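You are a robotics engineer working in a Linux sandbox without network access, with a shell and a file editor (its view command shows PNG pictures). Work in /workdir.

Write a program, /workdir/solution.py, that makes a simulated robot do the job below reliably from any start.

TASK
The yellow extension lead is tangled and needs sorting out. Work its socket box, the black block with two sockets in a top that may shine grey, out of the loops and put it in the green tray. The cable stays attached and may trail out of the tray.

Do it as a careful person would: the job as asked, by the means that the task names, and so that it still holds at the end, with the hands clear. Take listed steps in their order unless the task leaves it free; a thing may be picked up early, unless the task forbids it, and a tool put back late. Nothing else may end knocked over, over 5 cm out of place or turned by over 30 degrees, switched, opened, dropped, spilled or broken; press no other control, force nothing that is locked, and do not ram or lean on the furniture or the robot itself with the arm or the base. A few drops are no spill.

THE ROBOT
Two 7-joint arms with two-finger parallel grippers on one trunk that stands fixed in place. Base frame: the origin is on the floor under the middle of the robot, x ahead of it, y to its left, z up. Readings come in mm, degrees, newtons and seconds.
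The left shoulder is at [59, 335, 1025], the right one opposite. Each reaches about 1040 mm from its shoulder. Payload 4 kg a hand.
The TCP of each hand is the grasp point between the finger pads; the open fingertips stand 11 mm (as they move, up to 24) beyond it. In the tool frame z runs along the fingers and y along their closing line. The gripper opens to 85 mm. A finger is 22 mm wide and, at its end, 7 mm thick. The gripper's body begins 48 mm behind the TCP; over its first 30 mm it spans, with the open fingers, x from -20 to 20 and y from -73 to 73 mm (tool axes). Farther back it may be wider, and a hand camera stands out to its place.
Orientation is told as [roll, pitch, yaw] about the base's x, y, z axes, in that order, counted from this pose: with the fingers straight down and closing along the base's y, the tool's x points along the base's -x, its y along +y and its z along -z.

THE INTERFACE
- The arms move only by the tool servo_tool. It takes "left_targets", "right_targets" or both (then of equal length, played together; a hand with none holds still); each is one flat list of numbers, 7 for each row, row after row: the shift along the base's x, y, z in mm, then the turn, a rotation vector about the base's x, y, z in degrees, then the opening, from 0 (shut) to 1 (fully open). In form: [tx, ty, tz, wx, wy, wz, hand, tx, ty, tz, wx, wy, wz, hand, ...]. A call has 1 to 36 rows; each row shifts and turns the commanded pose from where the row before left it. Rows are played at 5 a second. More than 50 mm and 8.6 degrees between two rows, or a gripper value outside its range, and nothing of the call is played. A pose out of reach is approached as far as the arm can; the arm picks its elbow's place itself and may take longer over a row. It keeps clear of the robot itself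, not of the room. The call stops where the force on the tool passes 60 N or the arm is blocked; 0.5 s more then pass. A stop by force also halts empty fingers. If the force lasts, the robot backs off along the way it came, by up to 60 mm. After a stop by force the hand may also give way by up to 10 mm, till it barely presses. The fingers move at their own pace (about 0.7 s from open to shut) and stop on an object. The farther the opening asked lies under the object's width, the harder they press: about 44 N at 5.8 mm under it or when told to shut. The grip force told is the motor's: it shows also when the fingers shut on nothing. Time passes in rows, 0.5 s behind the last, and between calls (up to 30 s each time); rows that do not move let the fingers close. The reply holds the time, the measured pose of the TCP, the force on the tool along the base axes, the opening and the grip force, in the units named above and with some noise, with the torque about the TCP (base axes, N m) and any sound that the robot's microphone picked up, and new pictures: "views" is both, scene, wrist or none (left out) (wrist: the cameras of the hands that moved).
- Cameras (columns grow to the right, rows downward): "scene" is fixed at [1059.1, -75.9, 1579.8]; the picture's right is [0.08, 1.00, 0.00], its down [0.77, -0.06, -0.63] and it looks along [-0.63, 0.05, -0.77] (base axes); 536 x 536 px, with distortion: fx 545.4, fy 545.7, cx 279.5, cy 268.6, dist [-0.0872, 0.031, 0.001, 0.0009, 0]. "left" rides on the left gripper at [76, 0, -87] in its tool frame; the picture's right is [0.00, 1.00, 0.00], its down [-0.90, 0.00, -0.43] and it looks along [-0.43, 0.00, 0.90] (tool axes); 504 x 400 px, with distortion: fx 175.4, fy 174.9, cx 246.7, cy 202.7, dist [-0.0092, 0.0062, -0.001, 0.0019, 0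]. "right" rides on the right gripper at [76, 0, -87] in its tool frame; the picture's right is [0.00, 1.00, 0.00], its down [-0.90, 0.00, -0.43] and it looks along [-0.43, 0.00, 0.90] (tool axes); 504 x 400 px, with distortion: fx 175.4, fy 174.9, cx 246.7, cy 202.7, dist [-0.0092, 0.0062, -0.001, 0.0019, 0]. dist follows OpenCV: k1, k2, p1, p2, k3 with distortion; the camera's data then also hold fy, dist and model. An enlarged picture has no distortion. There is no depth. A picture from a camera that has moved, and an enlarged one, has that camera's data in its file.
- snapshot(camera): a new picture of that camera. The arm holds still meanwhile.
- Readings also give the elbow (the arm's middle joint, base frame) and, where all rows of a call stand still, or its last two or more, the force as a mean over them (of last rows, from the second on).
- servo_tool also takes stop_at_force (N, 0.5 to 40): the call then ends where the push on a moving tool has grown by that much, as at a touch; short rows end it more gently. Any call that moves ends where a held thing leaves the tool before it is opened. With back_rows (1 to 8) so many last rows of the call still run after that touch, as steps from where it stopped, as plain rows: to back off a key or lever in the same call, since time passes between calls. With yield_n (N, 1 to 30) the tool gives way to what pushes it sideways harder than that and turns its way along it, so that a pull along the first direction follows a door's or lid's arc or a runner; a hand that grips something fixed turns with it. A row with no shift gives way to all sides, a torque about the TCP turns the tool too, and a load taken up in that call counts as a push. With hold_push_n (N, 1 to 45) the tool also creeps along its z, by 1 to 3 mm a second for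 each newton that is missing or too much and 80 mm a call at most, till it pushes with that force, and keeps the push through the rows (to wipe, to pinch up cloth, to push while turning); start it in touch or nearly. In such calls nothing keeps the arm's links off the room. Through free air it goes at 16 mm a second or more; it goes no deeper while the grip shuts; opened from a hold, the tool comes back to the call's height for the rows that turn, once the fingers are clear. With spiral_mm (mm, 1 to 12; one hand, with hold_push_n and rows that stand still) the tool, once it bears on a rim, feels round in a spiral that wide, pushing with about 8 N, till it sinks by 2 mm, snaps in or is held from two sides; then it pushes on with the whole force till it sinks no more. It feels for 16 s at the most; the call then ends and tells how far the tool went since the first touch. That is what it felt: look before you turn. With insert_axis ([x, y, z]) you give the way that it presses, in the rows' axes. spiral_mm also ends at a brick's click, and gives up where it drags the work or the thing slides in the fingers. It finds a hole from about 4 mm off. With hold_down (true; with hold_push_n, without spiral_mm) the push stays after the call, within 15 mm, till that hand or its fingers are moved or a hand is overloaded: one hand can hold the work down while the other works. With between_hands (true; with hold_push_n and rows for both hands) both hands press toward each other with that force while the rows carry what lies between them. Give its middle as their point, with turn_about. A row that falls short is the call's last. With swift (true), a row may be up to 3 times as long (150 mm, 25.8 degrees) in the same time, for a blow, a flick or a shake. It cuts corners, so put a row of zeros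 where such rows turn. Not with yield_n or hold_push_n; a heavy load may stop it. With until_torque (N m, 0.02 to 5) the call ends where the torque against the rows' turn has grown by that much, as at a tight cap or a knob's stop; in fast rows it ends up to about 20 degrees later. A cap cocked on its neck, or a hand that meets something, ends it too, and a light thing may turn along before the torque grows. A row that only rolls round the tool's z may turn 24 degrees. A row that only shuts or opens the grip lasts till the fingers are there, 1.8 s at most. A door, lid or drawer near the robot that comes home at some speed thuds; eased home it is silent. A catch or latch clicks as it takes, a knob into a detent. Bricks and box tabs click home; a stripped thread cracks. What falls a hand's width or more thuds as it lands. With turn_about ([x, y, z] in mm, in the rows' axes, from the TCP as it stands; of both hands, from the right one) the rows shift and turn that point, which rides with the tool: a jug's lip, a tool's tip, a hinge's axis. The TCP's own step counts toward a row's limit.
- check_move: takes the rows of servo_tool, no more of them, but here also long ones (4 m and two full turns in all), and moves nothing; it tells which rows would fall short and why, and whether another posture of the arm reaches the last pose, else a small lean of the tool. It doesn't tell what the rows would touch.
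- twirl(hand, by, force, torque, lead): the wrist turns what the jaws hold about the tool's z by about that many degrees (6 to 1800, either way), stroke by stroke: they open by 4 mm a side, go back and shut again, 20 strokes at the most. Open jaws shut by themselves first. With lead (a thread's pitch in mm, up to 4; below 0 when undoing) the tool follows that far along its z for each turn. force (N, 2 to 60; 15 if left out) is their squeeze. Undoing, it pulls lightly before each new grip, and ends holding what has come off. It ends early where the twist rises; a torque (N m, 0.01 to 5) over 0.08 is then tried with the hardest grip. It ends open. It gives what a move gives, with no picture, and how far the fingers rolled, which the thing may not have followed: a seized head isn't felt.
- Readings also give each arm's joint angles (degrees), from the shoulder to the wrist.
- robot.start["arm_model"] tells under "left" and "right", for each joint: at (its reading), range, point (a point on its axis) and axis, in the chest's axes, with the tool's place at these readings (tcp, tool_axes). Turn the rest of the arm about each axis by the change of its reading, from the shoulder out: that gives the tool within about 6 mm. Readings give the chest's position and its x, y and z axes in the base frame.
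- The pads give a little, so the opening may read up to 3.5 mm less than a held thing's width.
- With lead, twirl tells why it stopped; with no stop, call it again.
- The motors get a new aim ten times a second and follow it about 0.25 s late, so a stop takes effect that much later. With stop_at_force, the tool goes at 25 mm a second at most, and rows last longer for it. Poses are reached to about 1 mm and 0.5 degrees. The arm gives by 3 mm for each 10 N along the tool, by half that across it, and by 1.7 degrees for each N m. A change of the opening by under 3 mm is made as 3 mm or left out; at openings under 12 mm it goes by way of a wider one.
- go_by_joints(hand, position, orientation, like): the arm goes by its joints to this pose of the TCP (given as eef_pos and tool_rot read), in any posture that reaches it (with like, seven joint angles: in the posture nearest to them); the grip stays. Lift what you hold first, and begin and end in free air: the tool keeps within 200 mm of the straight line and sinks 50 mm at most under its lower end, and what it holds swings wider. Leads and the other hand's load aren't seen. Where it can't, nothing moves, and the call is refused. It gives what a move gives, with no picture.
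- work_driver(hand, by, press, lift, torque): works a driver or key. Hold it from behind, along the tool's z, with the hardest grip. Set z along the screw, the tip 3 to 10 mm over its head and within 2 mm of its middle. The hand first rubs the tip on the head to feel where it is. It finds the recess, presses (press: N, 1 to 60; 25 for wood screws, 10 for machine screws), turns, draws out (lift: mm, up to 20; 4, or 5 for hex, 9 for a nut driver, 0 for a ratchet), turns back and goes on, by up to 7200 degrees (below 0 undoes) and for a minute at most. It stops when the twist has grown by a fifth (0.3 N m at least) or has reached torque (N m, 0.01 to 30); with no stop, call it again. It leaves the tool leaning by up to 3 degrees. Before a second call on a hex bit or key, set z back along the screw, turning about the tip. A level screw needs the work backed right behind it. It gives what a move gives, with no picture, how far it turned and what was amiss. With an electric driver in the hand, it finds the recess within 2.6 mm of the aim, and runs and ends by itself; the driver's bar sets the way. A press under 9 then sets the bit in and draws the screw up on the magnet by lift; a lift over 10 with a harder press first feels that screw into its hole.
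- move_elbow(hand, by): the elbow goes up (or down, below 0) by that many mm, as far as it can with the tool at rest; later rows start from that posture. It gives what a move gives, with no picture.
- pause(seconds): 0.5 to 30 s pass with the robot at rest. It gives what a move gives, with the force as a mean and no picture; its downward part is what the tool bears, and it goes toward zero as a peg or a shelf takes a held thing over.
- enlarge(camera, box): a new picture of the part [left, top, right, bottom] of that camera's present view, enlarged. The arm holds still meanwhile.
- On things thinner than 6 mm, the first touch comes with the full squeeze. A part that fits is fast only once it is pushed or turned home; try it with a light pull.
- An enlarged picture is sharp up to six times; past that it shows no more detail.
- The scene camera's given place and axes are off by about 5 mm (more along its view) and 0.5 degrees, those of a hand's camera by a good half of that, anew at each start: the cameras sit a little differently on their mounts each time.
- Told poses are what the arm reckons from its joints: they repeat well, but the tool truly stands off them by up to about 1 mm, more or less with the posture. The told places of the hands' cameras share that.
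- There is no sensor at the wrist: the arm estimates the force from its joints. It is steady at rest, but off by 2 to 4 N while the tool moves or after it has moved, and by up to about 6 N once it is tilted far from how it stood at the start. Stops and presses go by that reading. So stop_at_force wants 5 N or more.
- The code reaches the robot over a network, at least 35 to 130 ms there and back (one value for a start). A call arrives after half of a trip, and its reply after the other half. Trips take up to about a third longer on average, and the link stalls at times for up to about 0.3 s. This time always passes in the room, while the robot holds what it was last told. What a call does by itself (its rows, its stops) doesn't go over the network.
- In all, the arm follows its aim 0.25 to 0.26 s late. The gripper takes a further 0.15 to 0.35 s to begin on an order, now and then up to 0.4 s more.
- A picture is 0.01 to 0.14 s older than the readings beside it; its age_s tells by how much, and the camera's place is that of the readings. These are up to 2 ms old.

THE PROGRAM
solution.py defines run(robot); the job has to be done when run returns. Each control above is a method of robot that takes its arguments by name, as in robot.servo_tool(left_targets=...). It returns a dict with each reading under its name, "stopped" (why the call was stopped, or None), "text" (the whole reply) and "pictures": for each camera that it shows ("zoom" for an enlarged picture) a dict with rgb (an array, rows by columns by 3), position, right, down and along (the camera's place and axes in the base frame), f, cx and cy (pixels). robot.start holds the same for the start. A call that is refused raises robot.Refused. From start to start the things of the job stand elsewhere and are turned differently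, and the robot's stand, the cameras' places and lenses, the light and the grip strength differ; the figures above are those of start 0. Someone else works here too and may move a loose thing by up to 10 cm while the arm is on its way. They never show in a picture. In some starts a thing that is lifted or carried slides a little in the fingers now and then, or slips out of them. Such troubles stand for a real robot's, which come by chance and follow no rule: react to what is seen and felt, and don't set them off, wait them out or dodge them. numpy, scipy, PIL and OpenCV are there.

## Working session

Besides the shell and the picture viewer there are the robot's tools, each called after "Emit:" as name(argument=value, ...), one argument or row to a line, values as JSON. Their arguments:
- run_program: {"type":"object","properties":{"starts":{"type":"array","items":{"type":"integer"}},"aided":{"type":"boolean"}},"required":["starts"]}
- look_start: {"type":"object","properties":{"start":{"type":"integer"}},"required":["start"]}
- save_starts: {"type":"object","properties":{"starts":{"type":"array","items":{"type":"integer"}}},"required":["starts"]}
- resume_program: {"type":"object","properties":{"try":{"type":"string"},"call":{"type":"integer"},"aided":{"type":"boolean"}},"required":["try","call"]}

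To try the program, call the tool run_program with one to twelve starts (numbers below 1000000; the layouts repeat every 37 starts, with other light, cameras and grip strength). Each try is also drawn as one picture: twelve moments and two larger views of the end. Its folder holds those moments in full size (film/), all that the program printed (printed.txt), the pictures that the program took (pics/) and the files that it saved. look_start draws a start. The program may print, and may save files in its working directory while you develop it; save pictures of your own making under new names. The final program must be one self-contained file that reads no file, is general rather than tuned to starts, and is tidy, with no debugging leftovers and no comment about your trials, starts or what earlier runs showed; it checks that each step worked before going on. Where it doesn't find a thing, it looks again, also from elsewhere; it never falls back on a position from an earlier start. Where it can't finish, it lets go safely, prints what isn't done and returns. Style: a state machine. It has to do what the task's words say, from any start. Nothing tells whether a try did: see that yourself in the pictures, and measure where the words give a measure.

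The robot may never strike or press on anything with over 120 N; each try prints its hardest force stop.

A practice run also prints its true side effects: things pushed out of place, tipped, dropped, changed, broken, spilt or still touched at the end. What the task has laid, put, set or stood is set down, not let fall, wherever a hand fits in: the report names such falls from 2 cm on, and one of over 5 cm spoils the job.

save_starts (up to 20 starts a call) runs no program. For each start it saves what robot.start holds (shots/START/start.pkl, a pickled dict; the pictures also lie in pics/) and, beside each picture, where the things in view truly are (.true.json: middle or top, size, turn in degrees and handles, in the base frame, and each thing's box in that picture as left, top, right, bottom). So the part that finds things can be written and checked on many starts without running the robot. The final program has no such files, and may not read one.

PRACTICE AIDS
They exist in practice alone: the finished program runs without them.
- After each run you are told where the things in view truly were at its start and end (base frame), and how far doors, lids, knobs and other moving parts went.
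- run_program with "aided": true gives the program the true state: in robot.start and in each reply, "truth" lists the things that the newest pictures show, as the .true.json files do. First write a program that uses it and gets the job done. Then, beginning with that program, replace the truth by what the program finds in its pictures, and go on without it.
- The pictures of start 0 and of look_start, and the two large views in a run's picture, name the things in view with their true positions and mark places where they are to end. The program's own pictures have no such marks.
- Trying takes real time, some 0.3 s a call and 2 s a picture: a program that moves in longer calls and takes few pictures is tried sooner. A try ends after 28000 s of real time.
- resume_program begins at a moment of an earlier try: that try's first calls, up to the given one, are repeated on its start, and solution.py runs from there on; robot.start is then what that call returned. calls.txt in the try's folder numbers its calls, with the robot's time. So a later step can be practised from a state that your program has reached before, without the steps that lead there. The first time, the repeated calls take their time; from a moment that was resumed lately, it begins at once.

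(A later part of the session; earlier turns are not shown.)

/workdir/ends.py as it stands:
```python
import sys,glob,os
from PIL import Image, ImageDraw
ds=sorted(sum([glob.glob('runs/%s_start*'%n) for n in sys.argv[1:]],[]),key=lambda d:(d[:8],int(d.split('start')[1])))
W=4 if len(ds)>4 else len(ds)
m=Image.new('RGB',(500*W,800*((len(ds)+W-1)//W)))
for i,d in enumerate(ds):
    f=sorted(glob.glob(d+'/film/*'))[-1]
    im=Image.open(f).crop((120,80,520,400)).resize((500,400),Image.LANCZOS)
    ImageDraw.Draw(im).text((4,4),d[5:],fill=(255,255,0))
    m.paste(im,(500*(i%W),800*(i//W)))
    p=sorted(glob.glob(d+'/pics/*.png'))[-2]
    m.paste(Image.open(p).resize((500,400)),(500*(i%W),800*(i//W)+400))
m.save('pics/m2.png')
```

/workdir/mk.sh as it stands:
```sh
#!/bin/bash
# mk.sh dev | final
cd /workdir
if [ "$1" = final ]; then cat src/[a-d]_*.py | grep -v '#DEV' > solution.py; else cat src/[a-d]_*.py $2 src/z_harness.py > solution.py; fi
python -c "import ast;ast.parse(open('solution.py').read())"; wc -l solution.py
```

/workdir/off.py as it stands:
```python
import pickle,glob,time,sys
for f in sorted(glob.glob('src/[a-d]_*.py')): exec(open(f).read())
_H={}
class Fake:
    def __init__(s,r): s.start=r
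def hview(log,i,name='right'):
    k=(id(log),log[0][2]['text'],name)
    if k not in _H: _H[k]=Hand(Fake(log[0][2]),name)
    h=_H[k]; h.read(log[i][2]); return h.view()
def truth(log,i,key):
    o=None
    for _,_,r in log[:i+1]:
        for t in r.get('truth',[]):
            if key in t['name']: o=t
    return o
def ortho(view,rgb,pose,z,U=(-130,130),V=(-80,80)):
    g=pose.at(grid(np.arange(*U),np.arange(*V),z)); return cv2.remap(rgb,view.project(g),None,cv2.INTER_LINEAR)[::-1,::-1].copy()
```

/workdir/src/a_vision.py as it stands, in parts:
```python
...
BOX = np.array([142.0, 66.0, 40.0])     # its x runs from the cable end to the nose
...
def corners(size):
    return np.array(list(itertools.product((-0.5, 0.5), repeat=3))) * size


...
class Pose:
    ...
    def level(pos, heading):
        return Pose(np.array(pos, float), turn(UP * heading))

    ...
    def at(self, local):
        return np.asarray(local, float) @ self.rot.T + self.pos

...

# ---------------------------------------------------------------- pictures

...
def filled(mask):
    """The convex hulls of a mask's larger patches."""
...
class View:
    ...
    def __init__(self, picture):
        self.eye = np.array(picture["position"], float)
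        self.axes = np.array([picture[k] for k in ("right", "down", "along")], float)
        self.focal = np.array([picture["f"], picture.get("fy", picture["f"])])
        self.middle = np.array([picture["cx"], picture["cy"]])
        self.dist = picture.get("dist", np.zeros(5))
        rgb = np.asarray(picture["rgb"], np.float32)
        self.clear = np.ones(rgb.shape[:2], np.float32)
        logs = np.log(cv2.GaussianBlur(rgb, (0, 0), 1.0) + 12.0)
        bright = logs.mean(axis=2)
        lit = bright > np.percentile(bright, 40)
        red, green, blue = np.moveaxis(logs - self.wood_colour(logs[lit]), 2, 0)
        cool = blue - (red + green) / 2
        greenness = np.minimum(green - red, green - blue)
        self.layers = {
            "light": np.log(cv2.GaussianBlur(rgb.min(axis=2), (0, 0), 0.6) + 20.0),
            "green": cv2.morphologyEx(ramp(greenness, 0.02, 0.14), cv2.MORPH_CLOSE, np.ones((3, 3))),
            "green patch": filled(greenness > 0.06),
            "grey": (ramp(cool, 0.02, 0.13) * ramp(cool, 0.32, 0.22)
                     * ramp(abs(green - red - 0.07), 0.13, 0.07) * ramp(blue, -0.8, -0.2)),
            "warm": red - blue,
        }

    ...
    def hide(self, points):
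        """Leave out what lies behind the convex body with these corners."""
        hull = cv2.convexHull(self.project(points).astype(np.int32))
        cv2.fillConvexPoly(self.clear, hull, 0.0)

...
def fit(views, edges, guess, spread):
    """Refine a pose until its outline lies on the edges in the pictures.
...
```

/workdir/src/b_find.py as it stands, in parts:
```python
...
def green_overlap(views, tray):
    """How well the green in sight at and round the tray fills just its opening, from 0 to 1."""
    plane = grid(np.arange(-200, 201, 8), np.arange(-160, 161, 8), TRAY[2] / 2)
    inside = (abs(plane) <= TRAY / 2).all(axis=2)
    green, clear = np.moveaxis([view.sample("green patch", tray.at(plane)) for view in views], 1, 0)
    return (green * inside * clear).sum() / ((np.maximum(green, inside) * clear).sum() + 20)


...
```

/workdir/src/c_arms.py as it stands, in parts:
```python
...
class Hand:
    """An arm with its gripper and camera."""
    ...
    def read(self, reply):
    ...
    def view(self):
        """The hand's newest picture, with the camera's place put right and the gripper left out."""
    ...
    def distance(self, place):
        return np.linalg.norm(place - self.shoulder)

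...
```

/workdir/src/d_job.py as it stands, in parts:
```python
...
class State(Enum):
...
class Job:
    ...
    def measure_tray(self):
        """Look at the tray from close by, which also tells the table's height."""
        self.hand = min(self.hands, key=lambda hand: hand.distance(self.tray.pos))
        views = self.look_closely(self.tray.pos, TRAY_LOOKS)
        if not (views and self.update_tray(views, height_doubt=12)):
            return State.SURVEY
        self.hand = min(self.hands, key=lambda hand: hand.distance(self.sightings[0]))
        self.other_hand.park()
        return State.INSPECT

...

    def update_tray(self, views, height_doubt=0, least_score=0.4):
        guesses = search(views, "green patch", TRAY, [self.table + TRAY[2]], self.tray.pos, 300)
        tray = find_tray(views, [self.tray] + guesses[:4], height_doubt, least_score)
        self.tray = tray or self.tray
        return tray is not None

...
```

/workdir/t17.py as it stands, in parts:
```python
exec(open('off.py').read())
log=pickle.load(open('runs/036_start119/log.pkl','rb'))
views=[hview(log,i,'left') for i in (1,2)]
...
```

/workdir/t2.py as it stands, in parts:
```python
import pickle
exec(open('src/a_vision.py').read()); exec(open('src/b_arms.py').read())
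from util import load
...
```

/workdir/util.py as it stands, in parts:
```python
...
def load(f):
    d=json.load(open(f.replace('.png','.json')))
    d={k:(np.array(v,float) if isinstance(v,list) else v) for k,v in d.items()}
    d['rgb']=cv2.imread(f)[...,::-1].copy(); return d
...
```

View /workdir/pics/m.png

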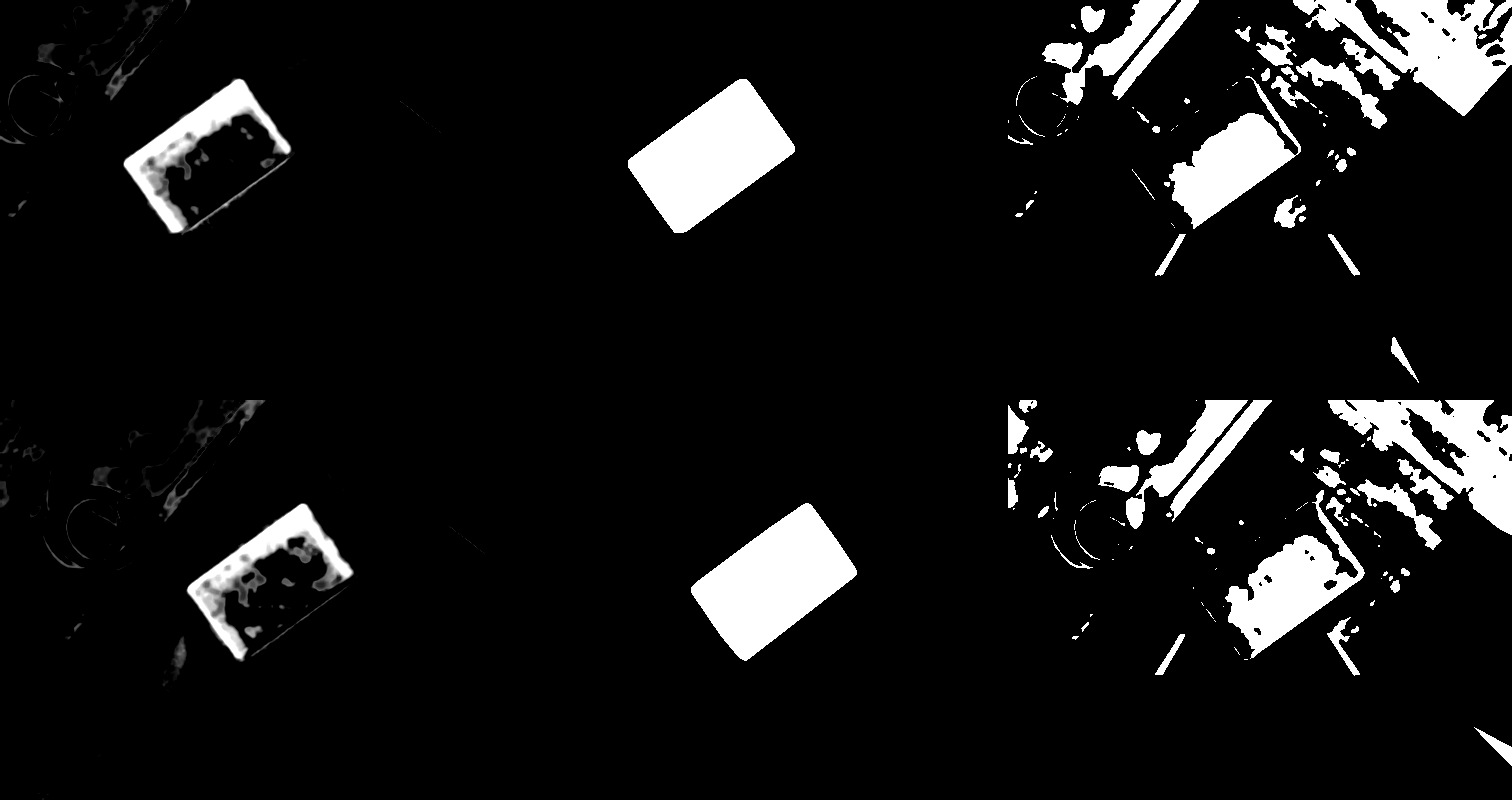

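Emit:
run_program(
  starts=[113,372,161,195,384,379,307,165,235,371,387,196],
  aided=true,
)

```text
start 113: the program ran to its end; ended at 89 s after 29 calls; force stops 0; side effects: none; picture: runs/043_start113/film.png
truly, at the start (base frame, mm): black socket box middle [733.0, -224.0, 754.0], turned -157.0 degrees; pale green tray middle [561.0, 144.0, 742.0], turned -102.0 degrees
truly, at the end (base frame, mm): black socket box middle [566.0, 170.0, 755.0], turned -87.0 degrees; pale green tray middle [564.0, 141.0, 742.0], turned -101.0 degrees
truly, parts that move: tool drawer slides from 0 (shut) to 260 (open) mm: 0 at the start, 0 to 0 on the way, 0 at the end
SURVEY MEASURE_TRAY INSPECT UNLOOP INSPECT GRASP LIFT CARRY AIM SET_DOWN INSPECT The socket box is out of the loops and lies in the tray. | tilt 171 | short: 0

start 372: the program ran to its end; ended at 90 s after 29 calls; force stops 0; side effects: none; picture: runs/043_start372/film.png
truly, at the start (base frame, mm): black socket box middle [733.0, -224.0, 754.0], turned -157.0 degrees; pale green tray middle [561.0, 144.0, 742.0], turned -102.0 degrees; tool drawer middle [453.0, 294.0, 606.0], slid to 0.0 (shut 0.0, open 260.0); long orange lead middle [772.0, -283.0, 730.0]; cream plug of the power strip middle [736.0, 465.0, 743.0], turned -139.0 degrees
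truly, at the end (base frame, mm): black socket box middle [566.0, 171.0, 754.0], turned -87.0 degrees; pale green tray middle [564.0, 141.0, 742.0], turned -101.0 degrees
truly, parts that move: tool drawer slides from 0 (shut) to 260 (open) mm: 0 at the start, 0 to 0 on the way, 0 at the end
SURVEY MEASURE_TRAY INSPECT UNLOOP INSPECT GRASP LIFT CARRY AIM SET_DOWN INSPECT The socket box is out of the loops and lies in the tray. | tilt 171 | short: 0

start 161: the program ran to its end; ended at 94 s after 30 calls; force stops 0; side effects: none; picture: runs/043_start161/film.png
truly, at the start (base frame, mm): black socket box middle [733.0, -224.0, 754.0], turned -157.0 degrees; pale green tray middle [385.0, 353.0, 742.0], turned -72.0 degrees
truly, at the end (base frame, mm): black socket box middle [389.0, 377.0, 757.0], turned -73.0 degrees; pale green tray middle [386.0, 352.0, 742.0], turned -72.0 degrees
truly, parts that move: tool drawer slides from 0 (shut) to 260 (open) mm: 0 at the start, 0 to 0 on the way, 0 at the end
SURVEY MEASURE_TRAY INSPECT UNLOOP INSPECT GRASP LIFT CARRY AIM SET_DOWN INSPECT The socket box is out of the loops and lies in the tray. | tilt 169 | short: 0

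start 195: the program ran to its end; ended at 91 s after 29 calls; force stops 0; side effects: none; picture: runs/043_start195/film.png
truly, at the start (base frame, mm): black socket box middle [733.0, -224.0, 754.0], turned -157.0 degrees; pale green tray middle [490.0, 167.0, 742.0], turned 148.0 degrees; long orange lead middle [772.0, -283.0, 730.0]
truly, at the end (base frame, mm): black socket box middle [468.0, 183.0, 754.0], turned -55.0 degrees; pale green tray middle [499.0, 162.0, 742.0], turned 147.0 degrees
truly, parts that move: tool drawer slides from 0 (shut) to 260 (open) mm: 0 at the start, 0 to 0 on the way, 0 at the end
SURVEY MEASURE_TRAY INSPECT UNLOOP INSPECT GRASP LIFT CARRY AIM SET_DOWN INSPECT The socket box is out of the loops and lies in the tray. | tilt 172 | short: 0

start 384: the program ran to its end; ended at 88 s after 29 calls; force stops 0; side effects: none; picture: runs/043_start384/film.png
truly, at the start (base frame, mm): black socket box middle [683.0, -224.0, 754.0], turned -157.0 degrees; pale green tray middle [499.0, 267.0, 742.0], turned 3.0 degrees; cream plug of the power strip middle [686.0, 465.0, 743.0], turned -139.0 degrees
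truly, at the end (base frame, mm): black socket box middle [520.0, 272.0, 757.0], turned -157.0 degrees; pale green tray middle [496.0, 260.0, 742.0], turned 5.0 degrees
SURVEY MEASURE_TRAY INSPECT UNLOOP INSPECT GRASP LIFT CARRY AIM SET_DOWN INSPECT The socket box is out of the loops and lies in the tray. | tilt 153 | short: 0

start 379: the program ran to its end; ended at 90 s after 29 calls; force stops 0; side effects: none; picture: runs/043_start379/film.png
truly, at the start (base frame, mm): black socket box middle [683.0, -224.0, 754.0], turned -157.0 degrees; pale green tray middle [526.0, 243.0, 742.0], turned -90.0 degrees; white power strip middle [841.0, 217.0, 740.0], turned -82.0 degrees; cream plug of the power strip middle [686.0, 465.0, 743.0], turned -139.0 degrees; grey and orange lead of the power strip middle [845.0, 282.0, 735.0]
truly, at the end (base frame, mm): black socket box middle [527.0, 268.0, 755.0], turned -78.0 degrees; pale green tray middle [528.0, 241.0, 742.0], turned -89.0 degrees
truly, parts that move: tool drawer slides from 0 (shut) to 260 (open) mm: 0 at the start, 0 to 0 on the way, 0 at the end
SURVEY MEASURE_TRAY INSPECT UNLOOP INSPECT GRASP LIFT CARRY AIM SET_DOWN INSPECT The socket box is out of the loops and lies in the tray. | tilt 171 | short: 0

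start 307: the program ran to its end; ended at 96 s after 30 calls; force stops 0; side effects: none; picture: runs/043_start307/film.png
truly, at the start (base frame, mm): black socket box middle [733.0, -224.0, 754.0], turned -157.0 degrees; pale green tray middle [464.0, 358.0, 742.0], turned 172.0 degrees; cream plug of the power strip middle [736.0, 465.0, 743.0], turned -139.0 degrees; purple batik cloth middle [327.0, -719.0, 570.0], its own corners [[94.0, -287.0, 551.0], [100.0, -1119.0, 553.0], [439.0, -1146.0, 551.0], [521.0, -362.0, 551.0]], 45% lying open
truly, at the end (base frame, mm): black socket box middle [491.0, 362.0, 755.0], turned -169.0 degrees; pale green tray middle [461.0, 352.0, 742.0], turned 174.0 degrees
SURVEY MEASURE_TRAY INSPECT UNLOOP INSPECT GRASP LIFT CARRY AIM SET_DOWN INSPECT The socket box is out of the loops and lies in the tray. | tilt 168 | short: 0

start 165: the program ran to its end; ended at 91 s after 29 calls; force stops 0; side effects: none; picture: runs/043_start165/film.png
truly, at the start (base frame, mm): black socket box middle [733.0, -224.0, 754.0], turned -157.0 degrees; pale green tray middle [473.0, 129.0, 742.0], turned -49.0 degrees; long orange lead middle [772.0, -283.0, 730.0]
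truly, at the end (base frame, mm): black socket box middle [449.0, 159.0, 755.0], turned -59.0 degrees; pale green tray middle [474.0, 128.0, 742.0], turned -49.0 degrees
truly, parts that move: tool drawer slides from 0 (shut) to 260 (open) mm: 0 at the start, 0 to 0 on the way, 0 at the end
SURVEY MEASURE_TRAY INSPECT UNLOOP INSPECT GRASP LIFT CARRY AIM SET_DOWN INSPECT The socket box is out of the loops and lies in the tray. | tilt 171 | short: 0

start 235: the program ran to its end; ended at 94 s after 30 calls; force stops 0; side effects: none; picture: runs/043_start235/film.png
truly, at the start (base frame, mm): black socket box middle [733.0, -224.0, 754.0], turned -157.0 degrees; pale green tray middle [385.0, 353.0, 742.0], turned -72.0 degrees; long orange lead middle [772.0, -283.0, 730.0]; tool drawer middle [453.0, 294.0, 606.0], slid to 0.0 (shut 0.0, open 260.0); cream plug of the power strip middle [736.0, 465.0, 743.0], turned -139.0 degrees
truly, at the end (base frame, mm): black socket box middle [381.0, 384.0, 756.0], turned -69.0 degrees; pale green tray middle [386.0, 353.0, 742.0], turned -72.0 degrees
truly, parts that move: tool drawer slides from 0 (shut) to 260 (open) mm: 0 at the start, 0 to 0 on the way, 0 at the end
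SURVEY MEASURE_TRAY INSPECT UNLOOP INSPECT GRASP LIFT CARRY AIM SET_DOWN INSPECT The socket box is out of the loops and lies in the tray. | tilt 170 | short: 0

start 371: the program ran to its end; ended at 98 s after 29 calls; force stops 0; side effects: none; picture: runs/043_start371/film.png
truly, at the start (base frame, mm): black socket box middle [683.0, -224.0, 754.0], turned -157.0 degrees; pale green tray middle [421.0, 313.0, 742.0], turned 142.0 degrees; long orange lead middle [722.0, -283.0, 730.0]; cream plug of the power strip middle [686.0, 465.0, 743.0], turned -139.0 degrees
truly, at the end (base frame, mm): black socket box middle [410.0, 331.0, 754.0], turned -67.0 degrees; pale green tray middle [429.0, 307.0, 742.0], turned 142.0 degrees
truly, parts that move: tool drawer slides from 0 (shut) to 260 (open) mm: 0 at the start, 0 to 0 on the way, 0 at the end
SURVEY MEASURE_TRAY INSPECT UNLOOP INSPECT GRASP LIFT CARRY AIM SET_DOWN INSPECT The socket box is out of the loops and lies in the tray. | tilt 172 | short: 0

start 387: the program ran to its end; ended at 91 s after 29 calls; force stops 0; side effects: none; picture: runs/043_start387/film.png
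truly, at the start (base frame, mm): black socket box middle [733.0, -224.0, 754.0], turned -157.0 degrees; pale green tray middle [473.0, 129.0, 742.0], turned -49.0 degrees; long orange lead middle [772.0, -283.0, 730.0]; tool drawer middle [453.0, 294.0, 606.0], slid to 0.0 (shut 0.0, open 260.0)
truly, at the end (base frame, mm): black socket box middle [456.0, 153.0, 757.0], turned -59.0 degrees; pale green tray middle [474.0, 128.0, 742.0], turned -49.0 degrees
truly, parts that move: tool drawer slides from 0 (shut) to 260 (open) mm: 0 at the start, 0 to 0 on the way, 0 at the end
SURVEY MEASURE_TRAY INSPECT UNLOOP INSPECT GRASP LIFT CARRY AIM SET_DOWN INSPECT The socket box is out of the loops and lies in the tray. | tilt 169 | short: 0

start 196: the program ran to its end; ended at 93 s after 30 calls; force stops 0; side effects: none; picture: runs/043_start196/film.png
truly, at the start (base frame, mm): black socket box middle [733.0, -224.0, 754.0], turned -157.0 degrees; pale green tray middle [464.0, 358.0, 742.0], turned 172.0 degrees
truly, at the end (base frame, mm): black socket box middle [492.0, 360.0, 757.0], turned -169.0 degrees; pale green tray middle [462.0, 355.0, 742.0], turned 173.0 degrees
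SURVEY MEASURE_TRAY INSPECT UNLOOP INSPECT GRASP LIFT CARRY AIM SET_DOWN INSPECT The socket box is out of the loops and lies in the tray. | tilt 167 | short: 0
```

```bash
cd /workdir && for d in runs/043_*; do echo "== $d"; grep -E "^(tray|box|held|recheck|strands)" $d/full.txt | sed 's/(array//; s/array//g; s/  */ /g' | cut -c1-90 | tr '\n' '|' ; echo; done; python ends.py 043
```

```text
== runs/043_start113
tray ([560., 144., 739.]), 78) [0.45 0.07 0.06 0.1 ]|tray ([563., 143., 744.]), 78) [0.67 0.67 0.12 0.14]|box [ 733. -223. 755.] 23 3 0.78 0.58|strands 359 ([-64., -26.]), ([-47., 22.]))|box [ 726. -225. 756.] 24 5 0.8 0.56|strands 0 0|recheck [ 0. -1.3 2.5] 0.89|held [598. 44. 815.] 96 10 0.77|tray ([561., 142., 744.]), 78) [0.5 0.51 0.02 0.08 0.12]|held [566. 169. 749.] 96 4 0.75|box [567. 171. 756.] 93 8 0.89 0.43|strands 0 0|tray ([563., 140., 744.]), 79) [0.49 0.49 0.03 0.13 0.12]|
== runs/043_start161
tray ([392., 354., 755.]), 108) [0.35 0.32 0.11 0.09]|tray ([385., 353., 740.]), 108) [0.65 0.65 0.65 0.04]|box [ 735. -225. 755.] 23 3 0.77 0.61|strands 453 ([-64., -26.]), ([-43., 26.]))|box [ 726. -226. 757.] 24 5 0.84 0.6|strands 0 0|recheck [ 1.5 -0.1 -1. ] 0.88|held [443. 265. 818.] 119 2 0.8|tray ([385., 356., 740.]), 107) [0.57 0.57 0.15 0.22 0.21]|held [377. 384. 748.] 119 2 0.77|box [391. 378. 760.] 107 10 0.92 0.33|strands 0 0|tray ([387., 353., 740.]), 108) [0.61 0.61 0.15 0.12 0.61]|
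== runs/043_start165
tray ([469., 130., 743.]), 131) [0.54 0.12 0.54 0.11]|tray ([476., 129., 743.]), 131) [0.69 0.69 0.69 0.69 0.16]|box [ 734. -224. 755.] 23 3 0.72 0.53|strands 742 ([-64., -26.]), ([-38., 26.]))|box [ 726. -225. 756.] 25 5 0.77 0.46|strands 0 0|recheck [ 2. 0.6 -1.2] 0.8|held [534. 44. 802.] 125 8 0.75|tray ([474., 128., 743.]), 131) [0.66 0.66 0.17 0.15 0.03]|held [452. 153. 745.] 125 0 0.74|box [450. 159. 757.] 121 8 0.81 0.33|strands 0 0|tray ([475., 128., 743.]), 131) [0.67 0.66 0.12 0.1 0.14]|
== runs/043_start195
tray ([487., 163., 751.]), 147) [0.42 0.13 0.1 0.42]|tray ([492., 167., 741.]), 148) [0.7 0.7 0.7 0.7]|box [ 735. -222. 753.] 23 5 0.81 0.67|strands 536 ([-64., -26.]), ([-41., 26.]))|box [ 728. -223. 757.] 24 7 0.88 0.63|strands 0 0|recheck [-1.2 -3. 0.7] 0.89|held [549. 77. 818.] 129 5 0.76|tray ([489., 168., 741.]), 148) [0.65 0.65 0.15 0.15 0.21]|held [464. 184. 743.] 130 3 0.77|box [468. 185. 755.] 126 8 0.87 0.46|strands 132 ([-63., -14.]), ([-58., 23.]))|tray ([499., 164., 741.]), 147) [0.68 0.68 0.03 0.23 0.14]|
== runs/043_start196
tray ([461., 354., 742.]), 173) [0.58 0.1 0.15 0.05]|tray ([465., 358., 740.]), 173) [0.66 0.66 0.04 0.03 0.1 ]|box [ 734. -225. 755.] 23 3 0.82 0.6|strands 437 ([-64., -26.]), ([-46., 26.]))|box [ 725. -225. 756.] 24 6 0.83 0.61|strands 0 0|recheck [3.1 1. 3.5] 0.87|held [443. 283. 808.] 11 4 0.7|tray ([466., 357., 740.]), -8) [0.56 0.56 0.03 0.02 0.18]|held [491. 354. 750.] 10 3 0.74|box [493. 361. 759.] 11 7 0.93 0.51|strands 0 0|tray ([462., 355., 740.]), -7) [0.59 0.59 0.08 0.59 0.14]|
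== runs/043_start235
tray ([383., 355., 742.]), 109) [0.55 0.09 0.08 0.16]|tray ([388., 355., 740.]), 108) [0.58 0.58 0.58 0.04]|box [ 734. -226. 754.] 23 3 0.71 0.64|strands 619 ([-64., -26.]), ([-40., 26.]))|box [ 724. -224. 758.] 25 6 0.79 0.64|strands 0 0|recheck [-0.2 -0.5 2.7] 0.81|held [446. 267. 817.] 119 4 0.72|tray ([383., 355., 740.]), 107) [0.58 0.58 0.14 0.14 0.2 ]|held [373. 384. 744.] 119 2 0.72|box [382. 385. 758.] 111 9 0.9 0.43|strands 103 ([-64., -12.]), ([-58., 23.]))|tray ([387., 353., 740.]), 108) [0.67 0.67 0.17 0.12]|
== runs/043_start307
tray ([469., 355., 771.]), 172) [0.29 0.11 0.09 0.15]|tray ([463., 358., 742.]), -8) [0.74 0.74 0.74 0.74]|box [ 734. -225. 756.] 23 3 0.76 0.51|strands 806 ([-64., -26.]), ([-36., 26.]))|box [ 726. -225. 757.] 25 5 0.81 0.56|strands 0 0|recheck [2.4 1.5 2.2] 0.88|held [443. 284. 815.] 11 0 0.7|tray ([465., 357., 742.]), 172) [0.64 0.64 0.65 0.02 0.03]|held [492. 354. 744.] 10 1 0.71|box [492. 362. 757.] 11 6 0.91 0.5|strands 0 0|tray ([461., 351., 742.]), 175) [0.74 0.74 0.24 0.02 0.16]|
== runs/043_start371
tray ([422., 304., 758.]), 143) [0.41 0.13 0.08 0.41]|tray ([420., 313., 740.]), 142) [0.65 0.65 0.65 0.04]|box [ 683. -225. 755.] 23 3 0.81 0.66|strands 391 ([-64., -26.]), ([-46., 23.]))|box [ 675. -227. 757.] 23 6 0.87 0.66|strands 0 0|recheck [ 0.1 -0. -0.2] 0.88|held [466. 219. 817.] 123 2 0.78|tray ([423., 314., 740.]), 142) [0.57 0.57 0.1 0.12 0.19]|held [401. 332. 746.] 124 1 0.78|box [412. 331. 756.] 113 7 0.9 0.43|strands 0 0|tray ([430., 306., 740.]), 142) [0.64 0.64 0.21 0.21 0.24]|
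== runs/043_start372
tray ([554., 142., 750.]), 79) [0.43 0.12 0.08 0.43]|tray ([563., 145., 742.]), 78) [0.56 0.56 0.56 0.56]|box [ 733. -224. 755.] 23 4 0.77 0.53|strands 404 ([-64., -26.]), ([-46., 26.]))|box [ 725. -225. 756.] 25 5 0.82 0.55|strands 0 0|recheck [ 0.5 -0.5 1.4] 0.87|held [600. 46. 819.] 95 2 0.72|tray ([560., 143., 742.]), 78) [0.6 0.6 0.03 0.08 0.15]|held [564. 170. 746.] 96 2 0.73|box [566. 171. 755.] 94 8 0.89 0.35|strands 0 0|tray ([564., 141., 742.]), 79) [0.65 0.65 0.04 0.14 0.14]|
== runs/043_start379
tray ([525., 242., 744.]), 91) [0.53 0.16 0.11 0.08]|tray ([526., 242., 742.]), 90) [0.79 0.79 0.09 0.79 0.14]|box [ 683. -224. 755.] 23 3 0.77 0.48|strands 795 ([-64., -26.]), ([-36., 26.]))|box [ 679. -224. 755.] 25 5 0.82 0.5|strands 0 0|recheck [ 2.9 0.6 -1.5] 0.74|held [566. 143. 816.] 108 8 0.73|tray ([526., 243., 742.]), 91) [0.67 0.67 0.15 0.16 0.25]|held [525. 269. 746.] 109 1 0.75|box [528. 268. 756.] 102 8 0.9 0.35|strands 0 0|tray ([528., 241., 742.]), 91) [0.75 0.75 0.18 0.09 0.07]|
== runs/043_start384
tray ([496., 267., 742.]), 3) [0.58 0.15 0.13 0.07]|tray ([500., 269., 742.]), 3) [0.7 0.7 0.7 0.05]|box [ 683. -224. 757.] 23 4 0.72 0.5|strands 315 ([-64., -26.]), ([-43., 26.]))|box [ 673. -225. 758.] 24 6 0.8 0.5|strands 0 0|recheck [ 1.4 0.4 -1.8] 0.8|held [479. 186. 819.] 21 0 0.7|tray ([497., 262., 742.]), 3) [0.52 0.52 0.05 0.02 0.02]|held [523. 264. 747.] 21 2 0.72|box [520. 272. 758.] 23 22 0.85 0.43|strands 0 0|tray ([496., 259., 742.]), 5) [0.61 0.61 0.17 0.1 0.37]|
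== runs/043_start387
tray ([473., 134., 741.]), 131) [0.47 0.07 0.1 0.05]|tray ([475., 129., 743.]), -49) [0.66 0.66 0.66 0.66 0.12]|box [ 734. -224. 756.] 23 3 0.82 0.64|strands 649 ([-64., -26.]), ([-38., 26.]))|box [ 727. -225. 756.] 26 6 0.84 0.63|strands 0 0|recheck [-0.4 0.1 1.9] 0.88|held [531. 47. 816.] 125 0 0.76|tray ([474., 129., 743.]), -49) [0.69 0.68 0.17 0.04 0.27]|held [454. 152. 752.] 125 4 0.79|box [457. 154. 760.] 122 9 0.88 0.4|strands 83 ([-63., -8.]), ([-59., 23.]))|tray ([475., 129., 743.]), 131) [0.7 0.7 0.13 0.7 0.17]|
```

View /workdir/pics/m2.png

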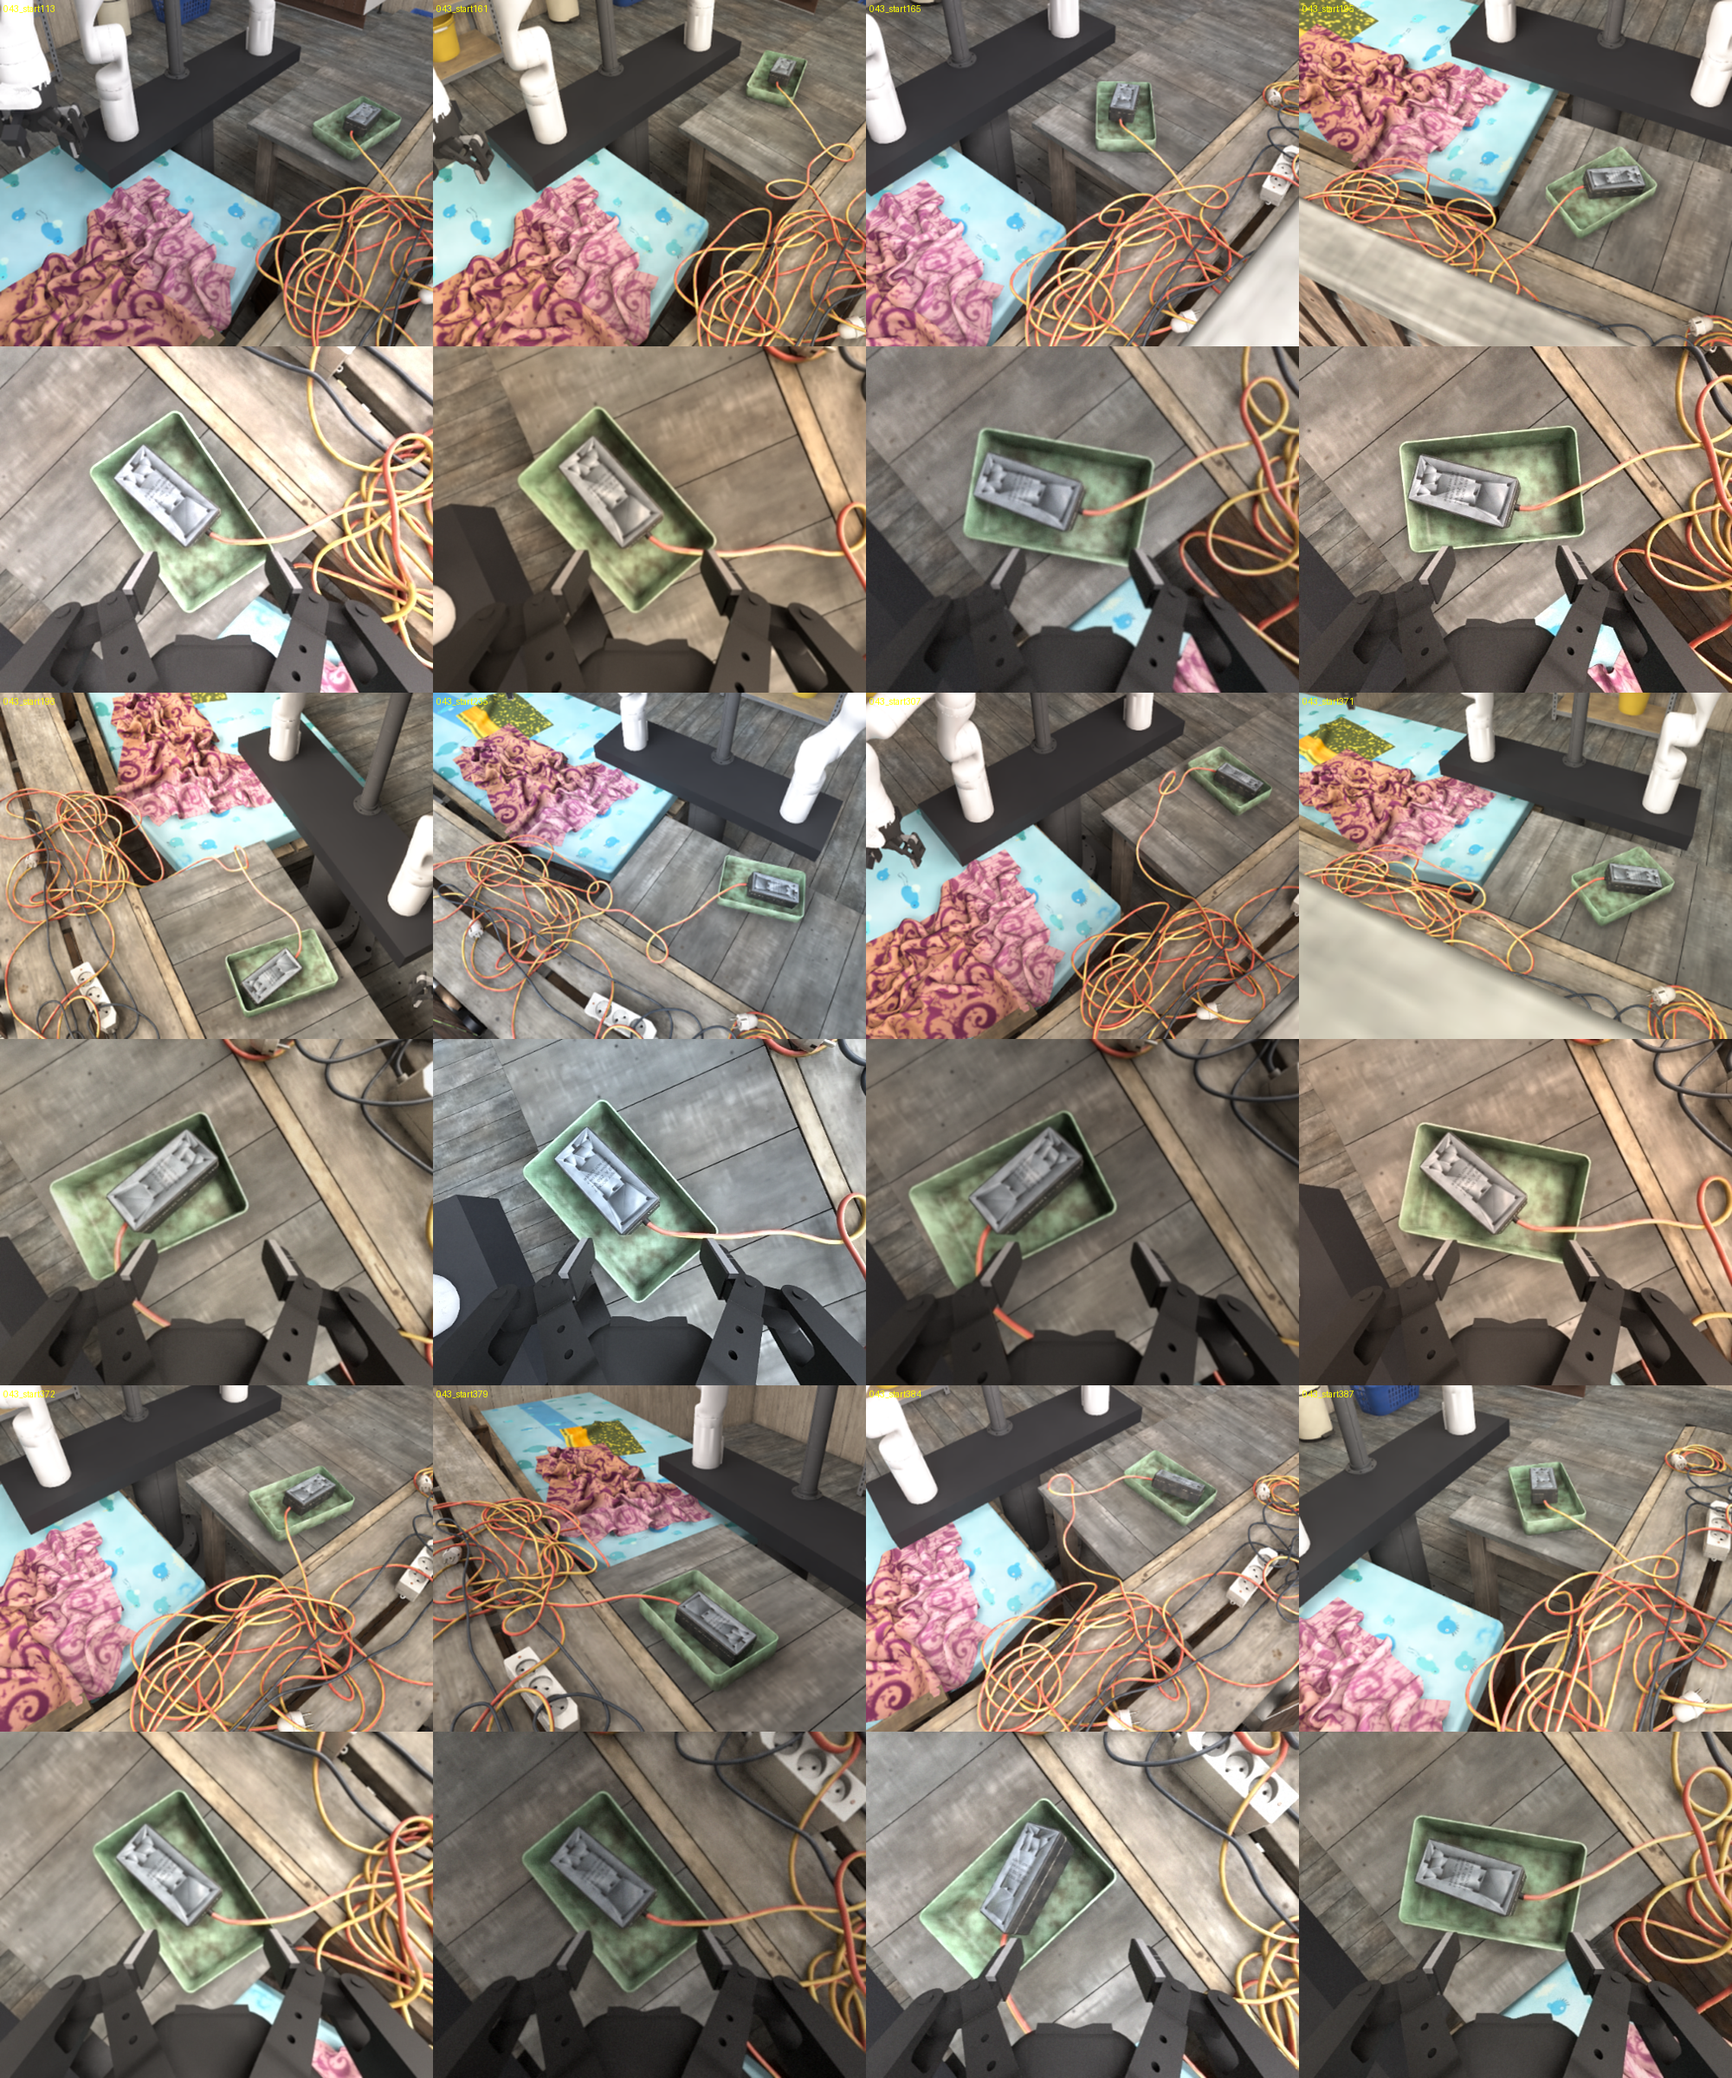

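```bash
cd /workdir && python - <<'E'
p='src/a_vision.py'; s=open(p).read()
s=s.replace('''        greenness = np.minimum(green - red, green - blue)
''','''        greenness = np.minimum(green - red, green - blue)
        green_patch = filled(greenness > 0.06)
        greenness[(green_patch > 0) & (logs[..., 1] > np.log(245.0))] = 1.0     # glare has no colour
''')
s=s.replace('''"green patch": filled(greenness > 0.06),''','''"green patch": green_patch,''')
open(p,'w').write(s)
E
cat > t18.py <<'E'
# tray fits on logged views, with the exposure raised
exec(open('off.py').read())
import builtins
P=builtins.print
def print(*a): pass
def gained(log,i,name,g):
    r=dict(log[i][2]); r['pictures']={k:dict(v) for k,v in r['pictures'].items()}
    r['pictures'][name]['rgb']=np.clip(r['pictures'][name]['rgb']*g,0,255).astype(np.uint8)
    return r
for d in sys.argv[1:]:
    log=pickle.load(open('runs/'+d.replace('_','_start')+'/log.pkl','rb'))
    txt=open('runs/'+d.replace('_','_start')+'/full.txt').read().split('\n')
    last=0; aim=None
    for l in txt:
        if l.startswith('   #'): last=int(l.split()[0][1:])
        if l=='AIM' : aim=last
    out=[]
    for g in (1.0,1.25,1.5):
        for kind,idx in (('meas',(1,2)),('aim',(aim,)),('end',(len(log)-4,len(log)-3,len(log)-2))):
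            if aim is None and kind!='meas': continue
            name=[n for n in ('left','right') if n in log[idx[0]][2]['pictures']][0]
            h=Hand(Fake(gained(log,0,name,g))); h.view()
            views=[]
            for i in idx: h.read(gained(log,i,name,g)); views.append(h.view())
            t=truth(log,idx[-1],'tray'); b=truth(log,idx[-1],'box')
            if kind!='meas':
                for v in views: v.hide(Pose.level(b['centre'],b['yaw']).at(corners(BOX+8)))
            tp=Pose.level(t['centre'],t['yaw'])
            p,s=fit(views,tray_edges,tp@Pose.level([5,-5,0],2),[12,12,12*(kind=='meas'),0,0,6])
            out.append('%s %.2f*%.2f e%2d'%(kind,s,green_overlap(views,p),np.linalg.norm(p.pos-tp.pos)))
        out.append('||')
    P(d,*out)
E
python t18.py 036_119 036_122 043_113 043_372 043_161 043_195 043_384 043_371 043_196 043_235
```

```text
Traceback (most recent call last):
  File "/workdir/t18.py", line 22, in <module>
    h=Hand(Fake(gained(log,0,name,g))); h.view()
TypeError: Hand.__init__() missing 1 required positional argument: 'name'
```

```bash
cd /workdir && sed -i 's/Hand(Fake(gained(log,0,name,g)))/Hand(Fake(gained(log,0,name,g)),name)/' t18.py && python t18.py 036_119 036_122 043_113 043_372 043_161 043_195 043_384 043_371 043_196 043_235
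```

```text
036_119 meas 0.58*0.90 e 3 || meas 0.27*0.72 e13 || meas 0.30*0.54 e 3 ||
036_122 meas 0.75*0.94 e 2 aim 0.68*0.85 e 3 end 0.68*0.91 e 1 || meas 0.60*0.90 e 4 aim 0.67*0.83 e 3 end 0.69*0.87 e 3 || meas 0.43*0.51 e 3 aim 0.48*0.74 e 2 end 0.48*0.66 e 0 ||
043_113 meas 0.70*0.96 e 2 aim 0.73*0.93 e 1 end 0.79*0.88 e 0 || meas 0.73*0.96 e 2 aim 0.45*0.65 e 2 end 0.54*0.75 e 1 || meas 0.73*0.94 e 2 aim 0.24*0.44 e 9 end 0.36*0.52 e 2 ||
043_372 meas 0.60*0.94 e 1 aim 0.68*0.92 e 2 end 0.74*0.90 e 0 || meas 0.67*0.94 e 1 aim 0.51*0.77 e 1 end 0.63*0.79 e 0 || meas 0.60*0.91 e 2 aim 0.36*0.49 e 3 end 0.47*0.64 e 1 ||
043_161 meas 0.68*0.96 e 2 aim 0.68*0.92 e 0 end 0.73*0.92 e 1 || meas 0.74*0.96 e 3 aim 0.70*0.92 e 1 end 0.78*0.91 e 1 || meas 0.67*0.93 e 5 aim 0.72*0.88 e 1 end 0.63*0.79 e 0 ||
043_195 meas 0.73*0.96 e 2 aim 0.76*0.91 e 0 end 0.74*0.87 e 1 || meas 0.76*0.94 e 2 aim 0.65*0.83 e 0 end 0.65*0.80 e 1 || meas 0.61*0.78 e 3 aim 0.53*0.53 e 1 end 0.56*0.74 e 2 ||
043_384 meas 0.74*0.95 e 2 aim 0.66*0.86 e 4 end 0.73*0.93 e 0 || meas 0.74*0.94 e 2 aim 0.56*0.84 e 5 end 0.69*0.87 e 0 || meas 0.69*0.92 e 3 aim 0.44*0.79 e10 end 0.52*0.72 e 1 ||
043_371 meas 0.74*0.95 e 1 aim 0.73*0.87 e 1 end 0.74*0.88 e 0 || meas 0.57*0.78 e 3 aim 0.67*0.78 e 3 end 0.76*0.79 e 1 || meas 0.45*0.58 e 2 aim 0.47*0.62 e 1 end 0.57*0.78 e 0 ||
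043_196 meas 0.74*0.94 e 2 aim 0.65*0.86 e 2 end 0.64*0.90 e 0 || meas 0.68*0.91 e 3 aim 0.69*0.86 e 1 end 0.71*0.88 e 0 || meas 0.45*0.55 e 3 aim 0.70*0.82 e 2 end 0.57*0.74 e 1 ||
043_235 meas 0.62*0.95 e 4 aim 0.71*0.89 e 2 end 0.80*0.88 e 0 || meas 0.68*0.95 e 3 aim 0.41*0.76 e 5 end 0.67*0.80 e 0 || meas 0.51*0.90 e 6 aim 0.29*0.55 e11 end 0.53*0.71 e 0 ||
```

```bash
cd /workdir && python - <<'E'
p='src/d_job.py'; s=open(p).read()
s=s.replace('''        """Look at the tray from close by, which also tells the table's height."""
        self.hand = min(self.hands, key=lambda hand: hand.distance(self.tray.pos))
''','''        """Look at the tray from close by, which tells the table's height; the hands take turns."""
        hands = sorted(self.hands, key=lambda hand: hand.distance(self.tray.pos))
        self.hand = hands[(self.visits[State.MEASURE_TRAY] - 1) % 2]
''')
s=s.replace("height_doubt=0, least_score=0.4","height_doubt=0, least_score=0.3")
open(p,'w').write(s)
E
cat > src/x_shed.py <<'E'

_loop = loop_at_nose
_N = [0, 0]
def loop_at_nose(view, box):
    _N[0] += 1
    return _N[0] <= 2 or _loop(view, box)
_upd = Job.update_tray
def update_tray(self, *a, **k):
    _N[1] += 1
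    return _N[1] > 1 and _upd(self, *a, **k)
Job.update_tray = update_tray
E
./mk.sh dev src/x_shed.py
```

```text
961 solution.py
```

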